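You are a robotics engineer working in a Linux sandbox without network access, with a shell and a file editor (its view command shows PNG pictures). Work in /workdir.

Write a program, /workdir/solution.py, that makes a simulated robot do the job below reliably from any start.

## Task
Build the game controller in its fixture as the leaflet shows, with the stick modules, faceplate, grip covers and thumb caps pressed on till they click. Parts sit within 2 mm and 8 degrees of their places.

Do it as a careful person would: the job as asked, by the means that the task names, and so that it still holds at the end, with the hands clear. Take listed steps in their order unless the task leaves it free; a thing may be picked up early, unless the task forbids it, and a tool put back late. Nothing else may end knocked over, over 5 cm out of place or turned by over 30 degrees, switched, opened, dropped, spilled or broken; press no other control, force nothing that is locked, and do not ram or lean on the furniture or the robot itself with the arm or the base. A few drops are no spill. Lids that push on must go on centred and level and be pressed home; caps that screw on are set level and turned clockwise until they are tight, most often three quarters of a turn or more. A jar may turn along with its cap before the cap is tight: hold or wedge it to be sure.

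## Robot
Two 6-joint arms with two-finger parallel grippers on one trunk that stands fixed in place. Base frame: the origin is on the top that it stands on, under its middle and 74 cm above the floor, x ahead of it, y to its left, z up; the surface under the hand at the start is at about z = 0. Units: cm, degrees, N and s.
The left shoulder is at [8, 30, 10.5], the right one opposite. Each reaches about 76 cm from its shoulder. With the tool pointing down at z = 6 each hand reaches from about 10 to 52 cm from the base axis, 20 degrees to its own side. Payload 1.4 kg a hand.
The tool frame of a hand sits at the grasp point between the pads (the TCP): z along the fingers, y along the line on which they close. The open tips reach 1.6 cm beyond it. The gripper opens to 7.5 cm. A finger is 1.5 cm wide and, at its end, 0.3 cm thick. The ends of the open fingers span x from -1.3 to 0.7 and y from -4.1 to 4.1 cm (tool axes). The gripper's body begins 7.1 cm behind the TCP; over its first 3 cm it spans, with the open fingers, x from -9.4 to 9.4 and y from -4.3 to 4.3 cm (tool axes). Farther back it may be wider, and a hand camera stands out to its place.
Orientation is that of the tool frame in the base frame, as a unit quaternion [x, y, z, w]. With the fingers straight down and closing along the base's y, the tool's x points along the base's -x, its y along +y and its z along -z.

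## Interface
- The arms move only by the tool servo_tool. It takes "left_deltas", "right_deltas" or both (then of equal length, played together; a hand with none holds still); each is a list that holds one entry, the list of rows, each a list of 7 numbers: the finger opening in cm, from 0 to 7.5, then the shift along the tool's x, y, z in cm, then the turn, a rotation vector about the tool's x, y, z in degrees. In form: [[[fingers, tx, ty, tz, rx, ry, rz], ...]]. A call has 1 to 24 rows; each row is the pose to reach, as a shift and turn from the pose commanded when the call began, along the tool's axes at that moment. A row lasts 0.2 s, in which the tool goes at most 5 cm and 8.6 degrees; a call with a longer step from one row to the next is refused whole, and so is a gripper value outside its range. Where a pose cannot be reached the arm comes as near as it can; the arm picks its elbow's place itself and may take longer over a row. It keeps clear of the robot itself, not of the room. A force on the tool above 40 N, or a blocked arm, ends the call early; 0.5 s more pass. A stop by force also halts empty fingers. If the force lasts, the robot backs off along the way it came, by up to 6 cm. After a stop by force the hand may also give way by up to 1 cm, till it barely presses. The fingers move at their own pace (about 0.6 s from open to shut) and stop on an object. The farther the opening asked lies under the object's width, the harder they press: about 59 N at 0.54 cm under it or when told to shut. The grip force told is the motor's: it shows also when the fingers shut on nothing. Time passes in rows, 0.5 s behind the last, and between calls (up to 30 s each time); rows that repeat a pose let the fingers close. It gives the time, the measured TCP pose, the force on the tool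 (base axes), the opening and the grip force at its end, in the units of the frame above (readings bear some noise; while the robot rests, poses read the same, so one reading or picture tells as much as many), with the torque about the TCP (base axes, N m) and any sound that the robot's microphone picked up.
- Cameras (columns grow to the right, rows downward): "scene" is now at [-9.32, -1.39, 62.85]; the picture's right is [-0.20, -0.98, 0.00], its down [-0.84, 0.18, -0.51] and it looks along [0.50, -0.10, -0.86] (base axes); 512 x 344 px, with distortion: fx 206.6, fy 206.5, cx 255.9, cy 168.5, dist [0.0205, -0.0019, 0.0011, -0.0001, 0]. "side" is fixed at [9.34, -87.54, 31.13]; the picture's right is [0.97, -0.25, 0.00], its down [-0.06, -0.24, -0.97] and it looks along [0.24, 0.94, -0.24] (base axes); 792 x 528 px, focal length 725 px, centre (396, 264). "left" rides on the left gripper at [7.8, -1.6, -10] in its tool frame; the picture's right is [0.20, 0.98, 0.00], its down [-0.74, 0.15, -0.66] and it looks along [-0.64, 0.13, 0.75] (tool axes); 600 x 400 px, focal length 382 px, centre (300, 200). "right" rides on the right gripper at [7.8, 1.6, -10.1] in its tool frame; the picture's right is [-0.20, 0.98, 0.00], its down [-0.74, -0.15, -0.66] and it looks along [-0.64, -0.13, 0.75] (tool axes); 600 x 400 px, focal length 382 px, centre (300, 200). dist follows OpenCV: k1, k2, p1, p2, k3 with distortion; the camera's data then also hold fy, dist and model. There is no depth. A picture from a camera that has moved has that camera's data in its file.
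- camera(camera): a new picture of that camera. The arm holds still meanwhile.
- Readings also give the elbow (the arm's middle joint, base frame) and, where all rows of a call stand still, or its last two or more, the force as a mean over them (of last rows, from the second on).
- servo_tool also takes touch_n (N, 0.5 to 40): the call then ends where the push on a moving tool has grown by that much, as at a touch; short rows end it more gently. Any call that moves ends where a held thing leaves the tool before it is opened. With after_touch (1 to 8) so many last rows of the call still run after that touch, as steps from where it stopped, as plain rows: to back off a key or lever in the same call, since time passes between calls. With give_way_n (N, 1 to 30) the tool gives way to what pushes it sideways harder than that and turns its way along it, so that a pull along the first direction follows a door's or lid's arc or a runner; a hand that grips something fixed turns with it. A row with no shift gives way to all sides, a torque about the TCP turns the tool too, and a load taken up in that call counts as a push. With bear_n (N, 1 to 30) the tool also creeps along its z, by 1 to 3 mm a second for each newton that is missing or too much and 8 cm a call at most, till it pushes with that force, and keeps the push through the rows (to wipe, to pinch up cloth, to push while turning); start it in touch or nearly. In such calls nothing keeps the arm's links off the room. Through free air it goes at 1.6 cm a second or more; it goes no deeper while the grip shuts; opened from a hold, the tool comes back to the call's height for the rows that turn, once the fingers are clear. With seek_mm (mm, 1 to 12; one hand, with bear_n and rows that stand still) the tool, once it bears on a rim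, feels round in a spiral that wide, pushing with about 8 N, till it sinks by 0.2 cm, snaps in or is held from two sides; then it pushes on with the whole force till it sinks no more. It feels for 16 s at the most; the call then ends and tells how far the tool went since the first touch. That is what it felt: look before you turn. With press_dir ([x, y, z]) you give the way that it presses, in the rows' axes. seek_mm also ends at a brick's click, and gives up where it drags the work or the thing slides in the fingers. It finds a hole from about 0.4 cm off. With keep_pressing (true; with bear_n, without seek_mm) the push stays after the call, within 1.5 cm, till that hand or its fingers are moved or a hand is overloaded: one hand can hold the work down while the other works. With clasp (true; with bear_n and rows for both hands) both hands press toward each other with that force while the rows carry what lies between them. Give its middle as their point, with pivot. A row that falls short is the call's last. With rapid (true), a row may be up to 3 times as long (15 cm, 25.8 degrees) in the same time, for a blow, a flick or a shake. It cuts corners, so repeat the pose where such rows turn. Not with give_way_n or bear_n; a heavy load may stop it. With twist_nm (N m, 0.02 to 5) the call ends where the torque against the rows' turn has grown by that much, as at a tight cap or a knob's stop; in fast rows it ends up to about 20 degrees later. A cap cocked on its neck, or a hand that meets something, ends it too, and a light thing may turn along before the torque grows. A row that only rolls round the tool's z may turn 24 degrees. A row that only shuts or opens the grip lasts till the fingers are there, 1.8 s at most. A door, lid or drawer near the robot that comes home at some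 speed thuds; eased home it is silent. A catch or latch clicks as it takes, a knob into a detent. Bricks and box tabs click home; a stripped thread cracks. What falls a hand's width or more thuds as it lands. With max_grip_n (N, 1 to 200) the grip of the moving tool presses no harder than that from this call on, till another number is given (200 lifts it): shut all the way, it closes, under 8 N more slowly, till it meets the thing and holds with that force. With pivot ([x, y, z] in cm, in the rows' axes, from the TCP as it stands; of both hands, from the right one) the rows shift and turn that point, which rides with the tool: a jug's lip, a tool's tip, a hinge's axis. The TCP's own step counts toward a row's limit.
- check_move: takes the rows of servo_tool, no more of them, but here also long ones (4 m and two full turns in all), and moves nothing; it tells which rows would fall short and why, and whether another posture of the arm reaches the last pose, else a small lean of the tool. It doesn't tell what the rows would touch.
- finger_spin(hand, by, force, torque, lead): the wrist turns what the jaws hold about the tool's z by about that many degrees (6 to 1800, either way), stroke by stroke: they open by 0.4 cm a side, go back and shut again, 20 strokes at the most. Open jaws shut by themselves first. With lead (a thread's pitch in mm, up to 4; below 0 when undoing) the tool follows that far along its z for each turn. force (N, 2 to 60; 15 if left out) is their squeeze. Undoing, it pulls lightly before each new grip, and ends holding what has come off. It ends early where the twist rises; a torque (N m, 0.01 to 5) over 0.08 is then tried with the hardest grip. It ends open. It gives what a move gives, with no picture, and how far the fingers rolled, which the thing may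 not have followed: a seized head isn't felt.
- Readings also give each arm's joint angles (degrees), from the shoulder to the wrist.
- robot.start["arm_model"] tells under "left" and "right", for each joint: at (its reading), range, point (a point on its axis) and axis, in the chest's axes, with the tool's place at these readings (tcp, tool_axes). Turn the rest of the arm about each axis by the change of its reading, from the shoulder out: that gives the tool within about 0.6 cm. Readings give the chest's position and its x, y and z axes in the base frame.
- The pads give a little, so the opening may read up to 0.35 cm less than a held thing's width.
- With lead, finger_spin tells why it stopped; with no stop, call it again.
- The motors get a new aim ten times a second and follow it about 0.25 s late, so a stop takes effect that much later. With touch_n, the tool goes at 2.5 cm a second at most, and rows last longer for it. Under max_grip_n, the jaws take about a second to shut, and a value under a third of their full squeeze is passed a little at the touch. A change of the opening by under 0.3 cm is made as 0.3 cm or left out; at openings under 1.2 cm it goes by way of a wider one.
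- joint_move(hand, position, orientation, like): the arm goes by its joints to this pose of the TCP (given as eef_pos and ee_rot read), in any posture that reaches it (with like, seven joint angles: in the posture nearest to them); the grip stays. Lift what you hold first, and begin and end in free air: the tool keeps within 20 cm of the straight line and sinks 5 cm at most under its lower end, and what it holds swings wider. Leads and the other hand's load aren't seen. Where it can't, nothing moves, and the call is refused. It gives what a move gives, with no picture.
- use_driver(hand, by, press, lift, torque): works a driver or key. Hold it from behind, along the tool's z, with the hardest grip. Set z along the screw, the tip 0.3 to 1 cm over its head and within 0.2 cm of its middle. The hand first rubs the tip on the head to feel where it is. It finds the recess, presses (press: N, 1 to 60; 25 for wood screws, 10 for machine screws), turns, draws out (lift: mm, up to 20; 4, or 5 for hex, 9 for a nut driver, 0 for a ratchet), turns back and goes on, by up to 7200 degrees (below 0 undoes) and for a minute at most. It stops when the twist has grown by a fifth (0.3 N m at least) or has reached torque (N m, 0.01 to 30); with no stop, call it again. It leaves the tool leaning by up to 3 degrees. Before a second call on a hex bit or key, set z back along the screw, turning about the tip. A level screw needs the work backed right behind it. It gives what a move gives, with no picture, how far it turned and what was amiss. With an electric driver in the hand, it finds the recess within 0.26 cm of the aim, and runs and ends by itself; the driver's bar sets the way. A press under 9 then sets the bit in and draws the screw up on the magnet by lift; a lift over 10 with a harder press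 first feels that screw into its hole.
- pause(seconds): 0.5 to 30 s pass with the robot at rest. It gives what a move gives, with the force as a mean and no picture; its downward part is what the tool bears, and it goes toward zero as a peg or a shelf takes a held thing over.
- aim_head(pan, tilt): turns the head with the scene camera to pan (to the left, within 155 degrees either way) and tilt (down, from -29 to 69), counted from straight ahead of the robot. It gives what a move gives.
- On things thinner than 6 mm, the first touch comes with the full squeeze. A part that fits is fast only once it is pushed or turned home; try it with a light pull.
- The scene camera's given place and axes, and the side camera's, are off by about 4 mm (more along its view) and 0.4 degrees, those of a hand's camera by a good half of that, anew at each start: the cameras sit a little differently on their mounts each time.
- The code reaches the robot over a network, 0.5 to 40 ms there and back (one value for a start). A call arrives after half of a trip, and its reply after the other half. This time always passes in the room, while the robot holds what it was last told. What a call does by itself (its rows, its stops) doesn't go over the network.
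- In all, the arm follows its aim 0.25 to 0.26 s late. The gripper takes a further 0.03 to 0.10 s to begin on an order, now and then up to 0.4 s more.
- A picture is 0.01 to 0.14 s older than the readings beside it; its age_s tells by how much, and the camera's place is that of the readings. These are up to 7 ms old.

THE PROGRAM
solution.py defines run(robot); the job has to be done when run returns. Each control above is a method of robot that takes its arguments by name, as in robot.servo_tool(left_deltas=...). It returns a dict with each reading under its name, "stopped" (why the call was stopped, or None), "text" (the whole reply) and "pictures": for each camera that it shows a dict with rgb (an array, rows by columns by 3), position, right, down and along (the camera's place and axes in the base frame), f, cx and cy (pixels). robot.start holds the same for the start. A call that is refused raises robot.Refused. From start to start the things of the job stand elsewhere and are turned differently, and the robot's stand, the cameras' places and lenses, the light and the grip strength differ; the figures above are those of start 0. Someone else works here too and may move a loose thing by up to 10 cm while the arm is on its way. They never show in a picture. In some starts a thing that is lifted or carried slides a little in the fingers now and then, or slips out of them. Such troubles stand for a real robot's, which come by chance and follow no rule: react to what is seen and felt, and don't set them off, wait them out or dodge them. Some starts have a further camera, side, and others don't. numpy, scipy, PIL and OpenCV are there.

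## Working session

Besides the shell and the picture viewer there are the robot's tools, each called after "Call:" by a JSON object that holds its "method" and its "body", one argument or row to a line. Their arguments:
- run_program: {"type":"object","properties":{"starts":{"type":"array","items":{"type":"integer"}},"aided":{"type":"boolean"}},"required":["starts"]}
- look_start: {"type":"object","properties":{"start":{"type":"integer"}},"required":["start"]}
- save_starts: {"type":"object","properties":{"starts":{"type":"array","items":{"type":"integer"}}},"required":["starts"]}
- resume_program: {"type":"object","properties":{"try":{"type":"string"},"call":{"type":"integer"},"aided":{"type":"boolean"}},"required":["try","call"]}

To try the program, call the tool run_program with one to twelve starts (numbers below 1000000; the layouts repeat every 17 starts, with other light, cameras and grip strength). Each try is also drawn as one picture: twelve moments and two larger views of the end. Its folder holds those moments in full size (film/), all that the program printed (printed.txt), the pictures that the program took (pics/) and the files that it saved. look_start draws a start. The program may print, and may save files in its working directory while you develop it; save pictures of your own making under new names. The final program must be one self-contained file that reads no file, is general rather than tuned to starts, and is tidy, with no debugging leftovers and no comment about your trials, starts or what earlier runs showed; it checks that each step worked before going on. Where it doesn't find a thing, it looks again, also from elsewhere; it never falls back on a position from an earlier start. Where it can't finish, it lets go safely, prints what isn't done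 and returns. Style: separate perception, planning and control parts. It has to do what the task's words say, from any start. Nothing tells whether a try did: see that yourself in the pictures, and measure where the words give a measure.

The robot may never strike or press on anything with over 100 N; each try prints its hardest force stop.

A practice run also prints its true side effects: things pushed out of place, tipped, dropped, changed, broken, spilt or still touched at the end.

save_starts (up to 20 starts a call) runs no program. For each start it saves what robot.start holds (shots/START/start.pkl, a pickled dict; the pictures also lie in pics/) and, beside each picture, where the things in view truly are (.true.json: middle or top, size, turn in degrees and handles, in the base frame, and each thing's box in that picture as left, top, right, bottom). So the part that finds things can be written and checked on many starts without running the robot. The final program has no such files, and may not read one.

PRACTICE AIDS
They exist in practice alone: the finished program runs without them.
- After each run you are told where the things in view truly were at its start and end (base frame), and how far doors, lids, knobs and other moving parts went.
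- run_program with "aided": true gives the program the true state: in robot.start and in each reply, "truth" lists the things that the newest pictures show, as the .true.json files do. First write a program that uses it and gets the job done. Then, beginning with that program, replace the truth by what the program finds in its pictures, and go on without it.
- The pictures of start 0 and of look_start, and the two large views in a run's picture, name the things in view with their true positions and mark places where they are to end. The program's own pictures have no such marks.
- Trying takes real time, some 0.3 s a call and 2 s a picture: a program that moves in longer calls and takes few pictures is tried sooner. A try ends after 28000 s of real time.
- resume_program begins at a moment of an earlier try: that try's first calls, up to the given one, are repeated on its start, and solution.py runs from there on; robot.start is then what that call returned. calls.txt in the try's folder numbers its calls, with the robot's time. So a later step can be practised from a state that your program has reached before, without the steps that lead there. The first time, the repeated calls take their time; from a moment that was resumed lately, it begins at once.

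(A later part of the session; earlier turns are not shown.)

View /workdir/dev/v/s.png

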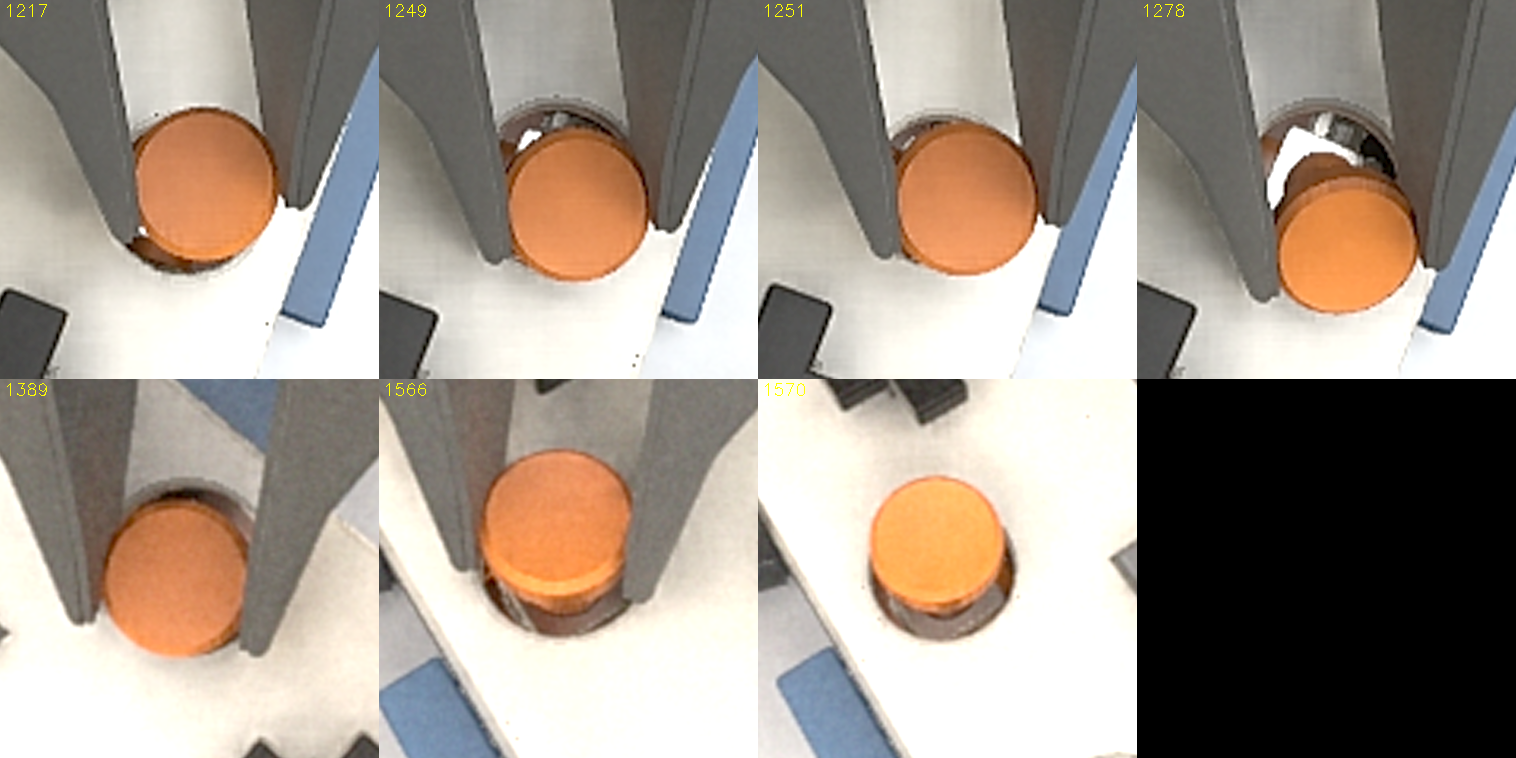

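```bash
cd /workdir; wc -l src/*; cat src/80_skills.py
```

```text
   257 src/10_geometry.py
   158 src/20_models.py
   147 src/25_parts.py
   271 src/30_fitting.py
   166 src/40_chain.py
   173 src/45_eyes.py
   110 src/47_world.py
   253 src/48_finding.py
   113 src/49_holding.py
   145 src/50_space.py
   187 src/55_grasps.py
   209 src/60_arm.py
   129 src/70_bench.py
   276 src/80_skills.py
   117 src/90_job.py
  2711 total
# =====================================================================================
# Control, part 3: taking parts, putting them down and seating them
# =====================================================================================

GRIP_N, CLICK_FORCES = 30.0, (12, 20, 26, 32)


class Assembler(Bench):
    """What an arm can do with a part."""

    def __init__(self, robot):
        super().__init__(robot)
        self.hold, self.tried = None, []

    def clicked(self):
        """Whether a click was heard since the present part was last taken."""
        return any(arm.clicks for arm in self.arms)

    def forget_clicks(self):
        for arm in self.arms:
            arm.clicks = 0

    def is_guided(self, thing, step):
        return step.guides(inv(self.world.fixture) @ thing.at)

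    def is_home(self, thing, step):
        return self.clicked() if step.clicks else step.holds(inv(self.world.fixture) @ thing.at)

    def look_closely(self, arm, thing):
        """Up to two pictures of a thing from different sides."""
        place, turns = thing.middle, attitudes(range(0, 360, 15), range(-40, 51, 10), (-25, 0, 25))
        q, tools = viewpoints(arm, self.space(arm), place, np.array((13, 16, 20, 26, 33)) + 0.4 * thing.shape.size, turns, row=0.25)
        eyes = (tools @ arm.calibration.camera())[:, :3, 3] - place
        sides = unit(eyes)
        sights = place + np.linspace(0.06, 0.8, 30)[:, None] * eyes[:, None]
        hidden = Space.over((self.world.heights(thing), CELL), sights) < 0
        merit = -0.05 * np.linalg.norm(eyes, axis=1) - 3 * np.maximum(0.72 - sides[:, 2], 0) - 2 * hidden
        merit += self.chance.normal(0, 0.03, len(q))
        views = []
        for _ in range(min(10, len(q))):
            apart = [np.minimum(np.linalg.norm(sides - unit(view.camera[:3, 3] - place), axis=1), 0.7) for view in views]
            best = np.argmax(merit + 2 * sum(apart) - 0.004 * np.abs(q - arm.q).max(1))
            merit[np.abs(q - q[best]).max(1) < 15] -= 10
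            arm.opening = OPEN
            with suppress(Trouble):
                self.go(arm, q[best])
                views.append(arm.look())
            if len(views) == 2:
                break
        return views

    def inspect(self, thing, step, least, trusted=True):
        """Finds a thing's exact pose from close by. Says if it is there; if not, it is forgotten.

        A trusted thing needs less evidence if it is found just where it was known to be.
        """
        world, shape = self.world, thing.shape
        at_seat = np.linalg.norm(thing.middle - apply(world.fixture @ step.seat, shape.middle)) < 2.0
        arm = self.working if at_seat and self.working else self.planner(thing, step).handiest_arm()
        views = self.look_closely(arm, thing) or self.look_closely(self.other(arm), thing)
        found = Search(world, views, thing, thing.middle, 1.0).examine(shape, thing.middle)
        LOG('inspect', round(found.score, 2), found.middle - thing.middle, round(tilt_of(found.at), 1))  #D
        if at_seat and views:
            sights = [sight_in_seat(view, world, thing, step) for view in views]
            if np.mean([sight.score for sight in sights]) > max(found.score - 0.1, 0.4):
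                found, least = max(sights, key=lambda sight: sight.score), 0.4
        agrees = np.linalg.norm(found.middle - thing.middle) < 0.3 and turned_apart(shape, found.at, thing.at) < 15
        if found.score < min(least, 0.36 if agrees and trusted else 1.0):
            world.loose.remove(thing)
            return False
        thing.at, thing.doubt = found.at, found.doubt
        return True

    def handicaps(self, arm, grasps):
        """Extra costs for grasps like those with which this step has failed."""
        costs = np.zeros(len(grasps.costs))
        for move in self.tried:
            if move.arm is arm:
                costs += 1.0 + 3.0 * (np.einsum("kij,ij->k", grasps.tools[:, :3, :3], move.grasp.tools[:3, :3]) > 2.9)
        return costs

    def planner(self, thing, step):
        return Planner(self.world, {arm: self.space(arm, thing) for arm in self.arms}, thing, step, self.handicaps)

    def plan(self, thing, step):
        """The best move toward the seat. Where the hand comes near the robot's body, the robot is asked too."""
        planner, options = self.planner(thing, step), []
        for _ in range(25):
            move = planner.best()
            if move is None:
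                break
            self.take_turn(move.arm)
            gap = planner.spaces[move.arm].gaps(move.arm.calibration.joints(move.tool)[0], move.tool)
            hindrance = 0 if gap > 4.5 else move.arm.hindrance(move.tool)
            LOG('MOVE', move.arm.side, round(move.cost, 1), thing.middle, 'pitch', round(np.arcsin(-move.tool[2, 0]) / DEG), 'w', move.grasp.widths, 'gap', round(float(gap), 1), hindrance, move.goal[:2, 3] if move.detour else '')  #D
            options.append((move.cost + 4 * hindrance, move))
            if hindrance == 0:
                break
            planner.rule_out(move)
        cost, move = min(options, key=lambda option: option[0], default=(np.inf, None))
        if np.isinf(cost):
            raise Trouble("no way was found to take the %s" % thing.shape.name)
        return move

    def pick(self, thing, move):
        """Comes down over a thing by sight, grips it and lifts it."""
        arm, grasp, shape = move.arm, inv(thing.at) @ move.tool, thing.shape
        rise = max(apply(thing.at, shape.hull)[:, 2].max(), PART_HEIGHT) + 0.8 - lowest(move.tool, FINGERTIPS)
        arm.opening = min(move.opening + 1.0, OPEN)
        self.go(arm, arm.calibration.joints(flat(z=rise) @ move.tool)[0], hand_points(arm.opening)[::3])
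        for across, least in ((0.4, 0.38), (0.1, 0.27)):
            at, support = follow_up(arm.look(), self.world, thing, across)
            LOG('follow', round(support, 2), offset_between(arm.tool(), at @ grasp))  #D
            if support < least:
                self.world.mirages.append(Thing(shape, thing.at))
                raise Trouble("the %s is not seen where it was" % shape.name)
            thing.at = at
            if across > 0.1:
                arm.set_fingers(move.opening)
                arm.trim(pose(PAD_SPOT), flat(z=rise) @ at @ grasp @ pose(PAD_SPOT), (0.15, 0.15, 0.6, 3, 3, 3))
                arm.shift_to(flat(z=0.08) @ at @ grasp, 1.0)
        arm.trim(pose(PAD_SPOT), at @ grasp @ pose(PAD_SPOT), (0.07, 0.07, 0.07, 1.5, 1.5, 1.5), tries=6)
        arm.set_fingers(shape.squeeze * move.grasp.widths if shape.squeeze < 1 else 0.0, max_grip_n=GRIP_N)
        LOG('grip', arm.width, float(move.grasp.widths), arm.reply[arm.side + '_grasp_force'])  #D
        hold = Hold(arm, thing, move.grasp, arm.look(), self.world)
        LOG('hold', round(hold.support, 2), twist_of(hold.pose @ move.grasp.tools))  #D
        if not -0.5 < arm.width - hold.width < 0.3 or hold.support < 0.3:
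            raise Trouble("the fingers missed the %s" % shape.name)
        self.hold = hold
        self.forget_clicks()
        if shape.stand and at[2, 3] > shape.stand:
            raise_to(self.world.mounts, STAND_ROOM, at)
        arm.rise(PART_HEIGHT + 0.8, 2.0)

    def carry(self, at):
        """Brings the held thing to a pose."""
        hold, arm = self.hold, self.hold.arm
        q, reached = arm.calibration.joints(at @ inv(hold.pose), 2.0)
        if not reached:
            raise Trouble("the %s can't be brought there as it is held" % hold.shape.name)
        self.go(arm, q, hold.points(), hold.thing, 3.0)

    def observe(self):
        """Looks at the fixture and at what is held. Returns the fixture's pose as the arm reckons it."""
        view, hold = self.working.look(), self.hold
        fixture = sight_fixture(view, self.world, [(hold.mesh, view.tool @ hold.pose)] if hold else [])
        if hold:
            hold.track(view, [(self.world.assembly(), fixture)])
        return fixture

    def let_go(self):
        hold, arm = self.hold, self.hold.arm
        hold.thing.at, self.hold = arm.tool() @ hold.pose, None
        arm.set_fingers(hold.width + 0.5)
        arm.rise(3.0)

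    def lower(self, points, height):
        """Dips till the lowest of these points of the tool frame is at a height, or something is met."""
        arm, stalled = self.working, False
        for _ in range(9):
            left = lowest(arm.tool(), points) - height
            if left < 0.12:
                break
            depth = np.clip(left, 0.35, 0.5)
            stalls = arm.dip(apply(arm.tool(), points.mean(0)), depth + 0.3 * stalled) < 0.5 * depth
            if stalls and (stalled or left < 0.22):
                break
            stalled = stalls

    def put_down(self, spot):
        hold, arm = self.hold, self.hold.arm
        self.carry(flat(z=PART_HEIGHT + 0.8) @ spot)
        with suppress(Trouble):
            hold.track(arm.look(), neighbours(self.world, spot[:3, 3], hold.shape.size + 6, hold.thing))
        arm.shift_to(flat(z=0.4) @ spot @ inv(hold.pose), 1.0)
        self.lower(apply(hold.pose, hold.shape.hull), lowest(spot, hold.shape.hull) - 0.6)
        self.let_go()

    def line_up(self, seat, step):
        """Trims the held part by sight till it hangs a dip above its seat's entry. Returns the seat's pose."""
        hold, arm = self.hold, self.hold.arm
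        radius = step.shape.size / 2 * DEG
        tolerance = (0.03, 0.03, 0.16, *[min(1.2, 0.06 / radius)] * 2, 30 if step.shape.round else min(1.2, 0.03 / radius))
        for _ in range(8):
            goal = self.observe() @ seat
            entry = flat(z=step.entry) @ goal
            error = twist_of(inv(entry) @ arm.tool() @ hold.pose)
            if error[2] > 1.0 or np.abs(error[3:5]).max() > 3:
                arm.shift_to(flat(z=0.4) @ entry @ inv(hold.pose), 1.0)
            elif arm.trim(hold.pose, entry, tolerance, 0.3):
                break
        return goal

    def insert(self, step, seat):
        """Lets the held part into a seat, given in the fixture's frame, and lets go. A firm part that clicks is pressed first."""
        hold, arm = self.hold, self.hold.arm
        self.carry(self.world.fixture @ flat(z=step.entry + 2.0) @ seat)
        for _ in range(3):
            goal = self.line_up(seat, step)
            self.lower(hold.pose[None, :3, 3], goal[2, 3] + (-0.2 if step.clicks else step.release))
            off = twist_of(inv(self.observe() @ seat) @ arm.tool() @ hold.pose)
            LOG('LOWERED', off, step.entry)  #D
            across, height = np.hypot(*off[:2]), off[2] - step.entry
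            if not step.clicks:
                done = across < 0.2 and height < -0.12
            elif step.shape.squeeze < 1:
                done = across < 0.15 or self.clicked()
            else:
                done = self.clicked() or across < 0.2 and height < 0.1 and arm.press(goal[:3, 3], CLICK_FORCES)
            if done:
                return self.let_go()
            arm.rise(1.5)
        raise Trouble("the %s does not go in" % hold.shape.name)

    def check(self, thing, step):
        """Says if a thing that the hand has just left is plainly seen in its seat."""
        self.working.set_fingers(OPEN)
        sight = sight_in_seat(self.working.look(), self.world, thing, step)
        if sight.score < 0.5 or not self.is_guided(sight, step):
            return False
        thing.at, thing.doubt = sight.at, sight.doubt
        return True

    def push_home(self, thing, step):
        """Pushes down on a part in its seat with shut fingers: till it clicks, or lightly if it is not to click."""
        for point in step.pushes:
            point = apply(inv(self.world.fixture) @ thing.at, point)
            push = plan_push({arm: self.space(arm) for arm in self.arms}, apply(self.world.fixture, point))
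            if push is None or self.is_home(thing, step):
                continue
            arm, tool, touch = push
            arm.opening = 3.0
            self.go(arm, arm.calibration.joints(flat(z=2.0) @ tool)[0], hand_points(arm.opening)[::3])
            goal = pose(apply(self.observe(), point), tool[:3, :3])
            arm.set_fingers(0.0, max_grip_n=GRIP_N)
            arm.shift_to(flat(z=0.5) @ goal @ pose(-touch), 1.0)
            arm.trim(pose(touch), goal, (0.06, 0.06, 0.15, 5, 5, 5), 0.35, 8)
            self.lower(touch[None], goal[2, 3] - step.entry - 0.2)
            LOG('PUSH', apply(arm.tool(), touch) - goal[:3, 3])  #D
            if not self.is_home(thing, step):
                arm.press(goal[:3, 3], CLICK_FORCES if step.clicks else (6,))
            LOG('PUSHED', self.clicked(), apply(arm.tool(), touch) - goal[:3, 3])  #D
            arm.rise(3.0)
            if not step.clicks:
                self.check(thing, step)

    def set_aside(self):
        """Puts what the hand holds on a free spot, upright if it is held about so."""
        hold, arm = self.hold, self.hold.arm
        arm.rise(1.5)
        at = arm.tool() @ hold.pose
        lying = hold.shape.rests[0] if tilt_of(at) < 30 else pose(rotation=at[:3, :3])
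        lying = flat(z=-lowest(lying, hold.shape.hull)) @ lying
        spots = free_spots(self.world.heights(hold.thing), hold.shape, [arm], 8)
        places = np.array([flat(*spot, yaw) @ lying for spot in spots for yaw in range(0, 360, 30)]).reshape(-1, 4, 4)
        costs = handling_costs(arm, self.space(arm, hold.thing), flat(z=0.3) @ places @ inv(hold.pose), hold.width + 0.5, 3.0, 0.0)
        if np.isinf(costs).all():
            raise Trouble("there is no room to put the %s down" % hold.shape.name)
        costs += 0.1 * np.linalg.norm(places[:, :3, 3] - at[:3, 3], axis=1) + self.chance.normal(0, 0.3, len(costs))
        self.put_down(places[costs.argmin()])

    def free_hand(self):
        """After a trouble: sets down whatever the working hand still holds, and clears the hand."""
        arm = self.working
        for _ in range(3):
            if self.hold and not arm.lost and not self.clicked():
                with suppress(Trouble):
                    self.set_aside()
        if self.hold:
            self.hold.thing.at = arm.tool() @ self.hold.pose
            self.world.loose.remove(self.hold.thing)
            self.hold = None
        if arm:
            with suppress(Trouble):
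                arm.set_fingers(max(arm.opening, arm.width + 0.5))
                arm.rise(3.0)
```

```bash
cd /workdir; cat src/90_job.py; cat src/25_parts.py
```

```text
# =====================================================================================
# The job
# =====================================================================================

MISHAPS = (Trouble, ValueError, IndexError, cv2.error)


class Job(Assembler):
    """Goes through the leaflet, and sets things right when a step fails."""

    def prepare(self):
        self.get_bearings()
        for arm in self.arms:
            self.calibrate(arm)
        views = self.look_over(self.world.search_area(self.arms), 24)
        self.survey = views  #D
        self.world.trays = find_trays(views)
        identify(self.world, views, self.missing())
        LOG('missing', [shape.name for shape in self.missing()])  #D

    def missing(self):
        """The shapes of the parts whose places are not known."""
        shapes = [step.shape for step in STEPS]
        for thing in self.world.loose + self.world.seated:
            if thing.shape in shapes:
                shapes.remove(thing.shape)
        return shapes

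    def search(self, shape, last, radius, afresh):
        """Looks for a shape round where it last was, or with no radius for all that is missing, everywhere."""
        area, self.world.hints = self.world.search_area(self.arms), []
        if radius:
            near = last.middle
            views = self.look_over(area[np.linalg.norm(area[:, :2] - near[:2], axis=1) < radius], radius // 2)
            identify(self.world, views, [shape], near, radius)
        else:
            views = self.look_over(area, 24)
            if afresh:
                self.world.loose, self.world.mirages = [], []
            identify(self.world, views, self.missing())
        LOG('SEARCHED', radius, [thing.middle for thing in self.world.loose if thing.shape is shape], [(thing.middle, round(thing.score, 2)) for thing in self.world.hints if thing.shape is shape])  #D

    def find(self, step, last):
        """A loose part for a step, seen from close by. The one last worked on comes before its twin."""
        world, shape = self.world, step.shape
        if last in world.loose and self.inspect(last, step, 0.5):
            return last
        twins = list(world.loose)
        for level, radius in enumerate((13, 25, None, None) if last else (0, None, None)):
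            if radius != 0:
                self.search(shape, last, radius, level == (3 if last else 2))
            least = 0.5 if radius is not None else 0.45
            hints = sorted((hint for hint in world.hints if hint.shape is shape), key=lambda hint: -hint.score)
            things = [thing for thing in world.loose if thing.shape is shape and (thing not in twins or radius is None)]
            for thing in things:
                if self.inspect(thing, step, least):
                    return thing
            for hint in islice((hint for hint in hints if not any(overlap(hint, other) for other in world.loose)), 3):
                world.loose.append(hint)
                if self.inspect(hint, step, least, False):
                    return hint
        return None

    def advance(self, thing, step, retake):
        """Takes a thing one move nearer to its seat. Says if it got there, and then pushes it home if need be."""
        if not self.is_guided(thing, step) or retake and not self.is_home(thing, step):
            move = self.plan(thing, step)
            self.tried.append(move)
            self.pick(thing, move)
            if move.detour:
                self.put_down(move.goal)
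                self.tried.pop()
                return False
            self.insert(step, inv(self.world.fixture) @ move.goal)
            if not (step.clicks and self.clicked() or self.check(thing, step)):
                return False
        self.push_home(thing, step)
        return True

    def do(self, step):
        """Seats a step's part, looking anew after each move that did not get it there."""
        world, self.tried, retake = self.world, [], False
        self.forget_clicks()
        thing = next((thing for thing in world.loose if thing.shape is step.shape), None)
        for _ in range(12):
            try:
                thing = self.find(step, thing)
                if thing is None:
                    break
                arrived = self.advance(thing, step, retake)
            except MISHAPS as mishap:
                LOG('MISHAP', traceback.format_exc() if not isinstance(mishap, Trouble) else '')  #D
                print("Starting again on the %s: %s" % (step.shape.name, mishap))
                self.free_hand()
                arrived = False
            retake = arrived
            if arrived and self.is_home(thing, step):
                thing.at = world.fixture @ step.nearest_seat(inv(world.fixture) @ thing.at)
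                world.loose.remove(thing)
                world.seated.append(thing)
                return
        raise Trouble("the %s %s" % (step.shape.name, "could not be seated" if thing else "was not found"))


def run(robot):
    job, left = Job(robot), list(STEPS)
    try:
        job.prepare()
        while left:
            job.do(left[0])
            left.pop(0)
        print("Done: all parts are seated.")
    except MISHAPS as mishap:
        print("Stopped, as %s. Not done: %s." % (mishap, ", ".join(step.shape.name for step in left)))
    if job.working:
        with suppress(Trouble):
            job.park()


class Shape:
    """A kind of part. Its frame lies under it, with the fixture's axes once the part is seated.

    It looks the same after each of its turns. A pinch is (x, y, direction, width, heights, handicap):
    where the fingers may close across it. A soft part is squeezed to a share of its width. A plain
    part looks the same upside down, and is taken to stand upright.
    """

    def __init__(self, name, mesh, symmetry, pinches, stand=0.0, squeeze=1.0, plain=False):
        self.name, self.mesh, self.pinches, self.stand, self.squeeze = name, mesh, pinches, stand, squeeze
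        self.turns = np.array([flat(yaw=yaw) for yaw in range(0, 360, 360 // symmetry)])
        self.round, self.plain = symmetry > 4, plain
        volumes = np.linalg.det(mesh.triangles)
        self.middle = volumes @ mesh.triangles.sum(1) / 4 / volumes.sum()
        self.extent = np.ptp(mesh.points, axis=0)
        self.size = self.extent.max()
        hull = ConvexHull(mesh.points)
        self.hull = mesh.points[hull.vertices]
        self.rests = [flat(*-self.middle[:2])] + self.lying(self.firm_ups(hull.equations))
        areas = np.linalg.norm(np.cross(*np.moveaxis(mesh.triangles[:, 1:] - mesh.triangles[:, :1], 1, 0)), axis=1)
        paints, which = np.unique(mesh.colours, axis=0, return_inverse=True)
        self.paints = paints[np.bincount(which.ravel(), areas) > 0.01 * areas.sum()]

    def lying(self, ups):
        """Poses on a table, with the middle over the origin, that turn these directions upward, without repeats."""
        chosen, poses = [np.array([0.0, 0.0, 1.0])], []
        for up in (up for up in ups if up[2] > -0.1 or not self.plain):
            if (self.turns[:, :3, :3] @ up @ np.transpose(chosen)).max() < (0.995 if self.size > 10 else 0.96):
                turn = pose(rotation=Rotation.align_vectors([(0, 0, 1)], [up])[0].as_matrix())
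                poses.append(flat(*-apply(turn, self.middle)[:2], -lowest(turn, self.hull)) @ turn)
                chosen.append(up)
        return poses

    def firm_ups(self, planes):
        """The directions that point up when the part lies firmly on a plane of its hull, unlike each other."""
        depths = -(planes[:, :3] @ self.middle + planes[:, 3])
        ups = [np.array([0.0, 0.0, 1.0])]
        for depth, up in zip(np.sort(depths), -planes[np.argsort(depths), :3]):
            firm = (planes[:, :3] @ (self.middle - depth * up) + planes[:, 3] < 1e-4).all()
            if firm and (self.turns[:, :3, :3] @ up @ np.transpose(ups)).max() < 0.9 and depth < depths.min() + 1.2:
                ups.append(up)
        return ups

    @cached_property
    def tumbles(self):
        """Poses in which the part may lean on something."""
        tilts = (8, 17, 28) if self.size > 10 else (20, 45, 68, 90, 115, 140, 165)
        return self.rests[:1] + self.lying([rot((0, 0, side)) @ rot((0, tilt, 0))[:, 2] for tilt in tilts for side in range(0, 360, 30)])


def turned_apart(shape, one, other):
    """The angle between two poses of a shape, but for its symmetry."""
    if shape.round:
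        return tilt_of(inv(one) @ other)
    traces = np.einsum("ij,kji->k", (inv(one) @ other)[:3, :3], shape.turns[:, :3, :3])
    return np.arccos(np.clip((traces.max() - 1) / 2, -1, 1)) / DEG


def face_button(name, colour):
    return Shape(name + " face button", button_mesh(colour), 24, [(0, 0, 0, 1.07, (0.6, 0.9, 1.2, 1.35), 0)], plain=True)


def stick_module(name, colour):
    return Shape(name + " stick module", module_mesh(colour), 1,
                 [(0.13, 0, 0, 1.58, (0.8, 0.95, 1.1), 0), (0, 0.13, 90, 1.58, (1.1, 1.2, 1.35), 0.5)]
                 + [(0, 0, direction, 0.39, (1.9, 2.1), 12) for direction in range(0, 180, 30)])


def thumb_cap(name, colour):
    return Shape(name + " thumb cap", cap_mesh(colour), 24, [(0, 0, 0, 1.77, (1.3, 1.45), 0)], squeeze=0.89)


def grip_cover(name, side):
    mesh = cover_mesh() if side > 0 else cover_mesh().mirrored()
    return Shape(name + " grip cover", mesh, 1, [(-0.05, 0.15 * side, 0, 3.75, (0.7, 0.9, 1.1), 0),
                                                 (0.2, 0.1 * side, 90 - 7 * side, 3.2, (0.7, 0.9, 1.1), 3)])


MOTOR = Shape("rumble motor", motor_mesh(), 1, [(0, 0, 90, 1.6, (0.7, 0.9, 1.0, 1.1), 0), (-0.3, 0, 0, 2.09, (0.9, 1.0, 1.1), 3)])
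BATTERY = Shape("battery pack", battery_mesh(), 2, [(0, 0, 90, 4.6, (0.45, 0.55, 0.65), 0), (0, 0, 0, 3.0, (0.45, 0.55, 0.65), 0)], plain=True)
SHOULDER = Shape("shoulder button", shoulder_mesh(), 1,
                 [(0.22, 0, 0, 1.33, (0.7, 0.9, 1.0, 1.1, 1.25), 0), (0.45, 0, 90, 2.42, (0.7, 0.9, 1.0, 1.1, 1.25), 3)], plain=True)
BOARD = Shape("circuit board", board_mesh(), 1,
              [(0, y, 0, 4.33, (0.02, 0.1), abs(y) / 2) for y in (0, -1.6, 1.6)] + [(1.68, 0, 0, 0.8, (0.65, 0.75), 3)], stand=0.9)
FACEPLATE = Shape("faceplate", faceplate_mesh(), 1, [(0, y, 0, 5.67, (0.9, 1.2, 1.5), abs(y) / 2) for y in (0, -2.5, 2.5)])
PAD = Shape("direction pad", pad_mesh(), 4, [(0, 0, 0, 2.54, (1.6, 1.7), 0), (0, 0, 0, 0.87, (0.5, 0.8), 3)])
CENTRE = Shape("centre button", centre_mesh(), 2,
               [(0, 0, 0, 0.84, (0.6, 0.9, 1.1, 1.25), 0), (0, 0, 90, 1.74, (0.6, 0.9, 1.1, 1.25), 0.5)], plain=True)


class Step:
    """One part's way into its seat. Poses are given in the fixture's frame.

    From the entry height over the seat on, the part is guided. It may be let go from the release
    height; if it has none, it has to be pressed till it clicks. The pushes are points to press on.
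    """

    def __init__(self, shape, seat, entry, release=None, pushes=None):
        self.shape, self.seat, self.entry = shape, seat, entry
        self.clicks, self.release = release is None, release or 0.0
        self.pushes = pushes or [(0, 0, shape.extent[2])]

    def nearest_seat(self, at):
        """Of the seat's turns that look alike, the one nearest to a pose."""
        seats = self.seat @ self.shape.turns
        return seats[np.argmax(np.einsum("kij,ij->k", seats[:, :3, :3], at[:3, :3]))]

    def offsets(self, at):
        """How far a pose is beside the seat, above it and turned from it."""
        off = inv(self.seat) @ at
        return np.hypot(*off[:2, 3]), off[2, 3], turned_apart(self.shape, np.eye(4), off)

    def guides(self, at):
        """Whether a part in this pose would go home if pushed."""
        beside, above, turned = self.offsets(at)
        return beside < 0.25 and -0.3 < above < self.entry + (0.1 if self.clicks else -0.05) and turned < (12 if self.clicks else 30)

    def holds(self, at):
        """Whether a part in this pose is home."""
        beside, above, turned = self.offsets(at)
        return beside < 0.2 and abs(above) < 0.25 and turned < 8


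def leaflet():
    """The steps in the leaflet's order."""
    board, plate = flat(1.56, 0, 2.56), flat(1.90, 0, 2.76)
    sides = (("orange", ORANGE, 1), ("purple", PURPLE, -1))
    sticks = {side: board @ flat(-0.819, 2.099 * side, 0.161) for side in (1, -1)}
    buttons = (("yellow", (180, 155, 34)), ("green", (40, 119, 58)), ("blue", (46, 93, 164)), ("red", (155, 50, 45)))
    sunk = 0.78
    return [
        *(Step(MOTOR, flat(-2.32, 6.49 * side, 2.257), 0.43, 0.15) for side in (1, -1)),
        Step(BATTERY, flat(1.341, 0, 1.547), 0.48, 0.25),
        *(Step(SHOULDER, flat(4.625, 3.996 * side, 2.019), 0.71, 0.2) for side in (1, -1)),
        Step(BOARD, board, 1.03, 0.45, [(1.68, 0, 0.99)]),
        *(Step(stick_module(name, colour), sticks[side], 0.3) for name, colour, side in sides),
        *(Step(grip_cover(name, side), flat(-2.9, 6.3 * side, 2.75), 0.45) for name, side in (("left", 1), ("right", -1))),
        Step(FACEPLATE, plate, 0.45, pushes=[(0, y, 2.07) for y in (0, 3.5, -3.2)]),
        *(Step(face_button(*button), plate @ flat(x, y, sunk), 1.29, 0.6) for button, (x, y) in zip(buttons, circle(0.149, -5.308, 1.203, 4))),
        Step(CENTRE, plate @ flat(1.352, 0, sunk + 0.04), 1.25, 0.5),
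        Step(PAD, plate @ flat(0.149, 5.308, sunk), 1.29, 0.3),
        *(Step(thumb_cap(name, colour), sticks[side] @ flat(z=1.5), 0.7) for name, colour, side in sides)]


STEPS = leaflet()
```

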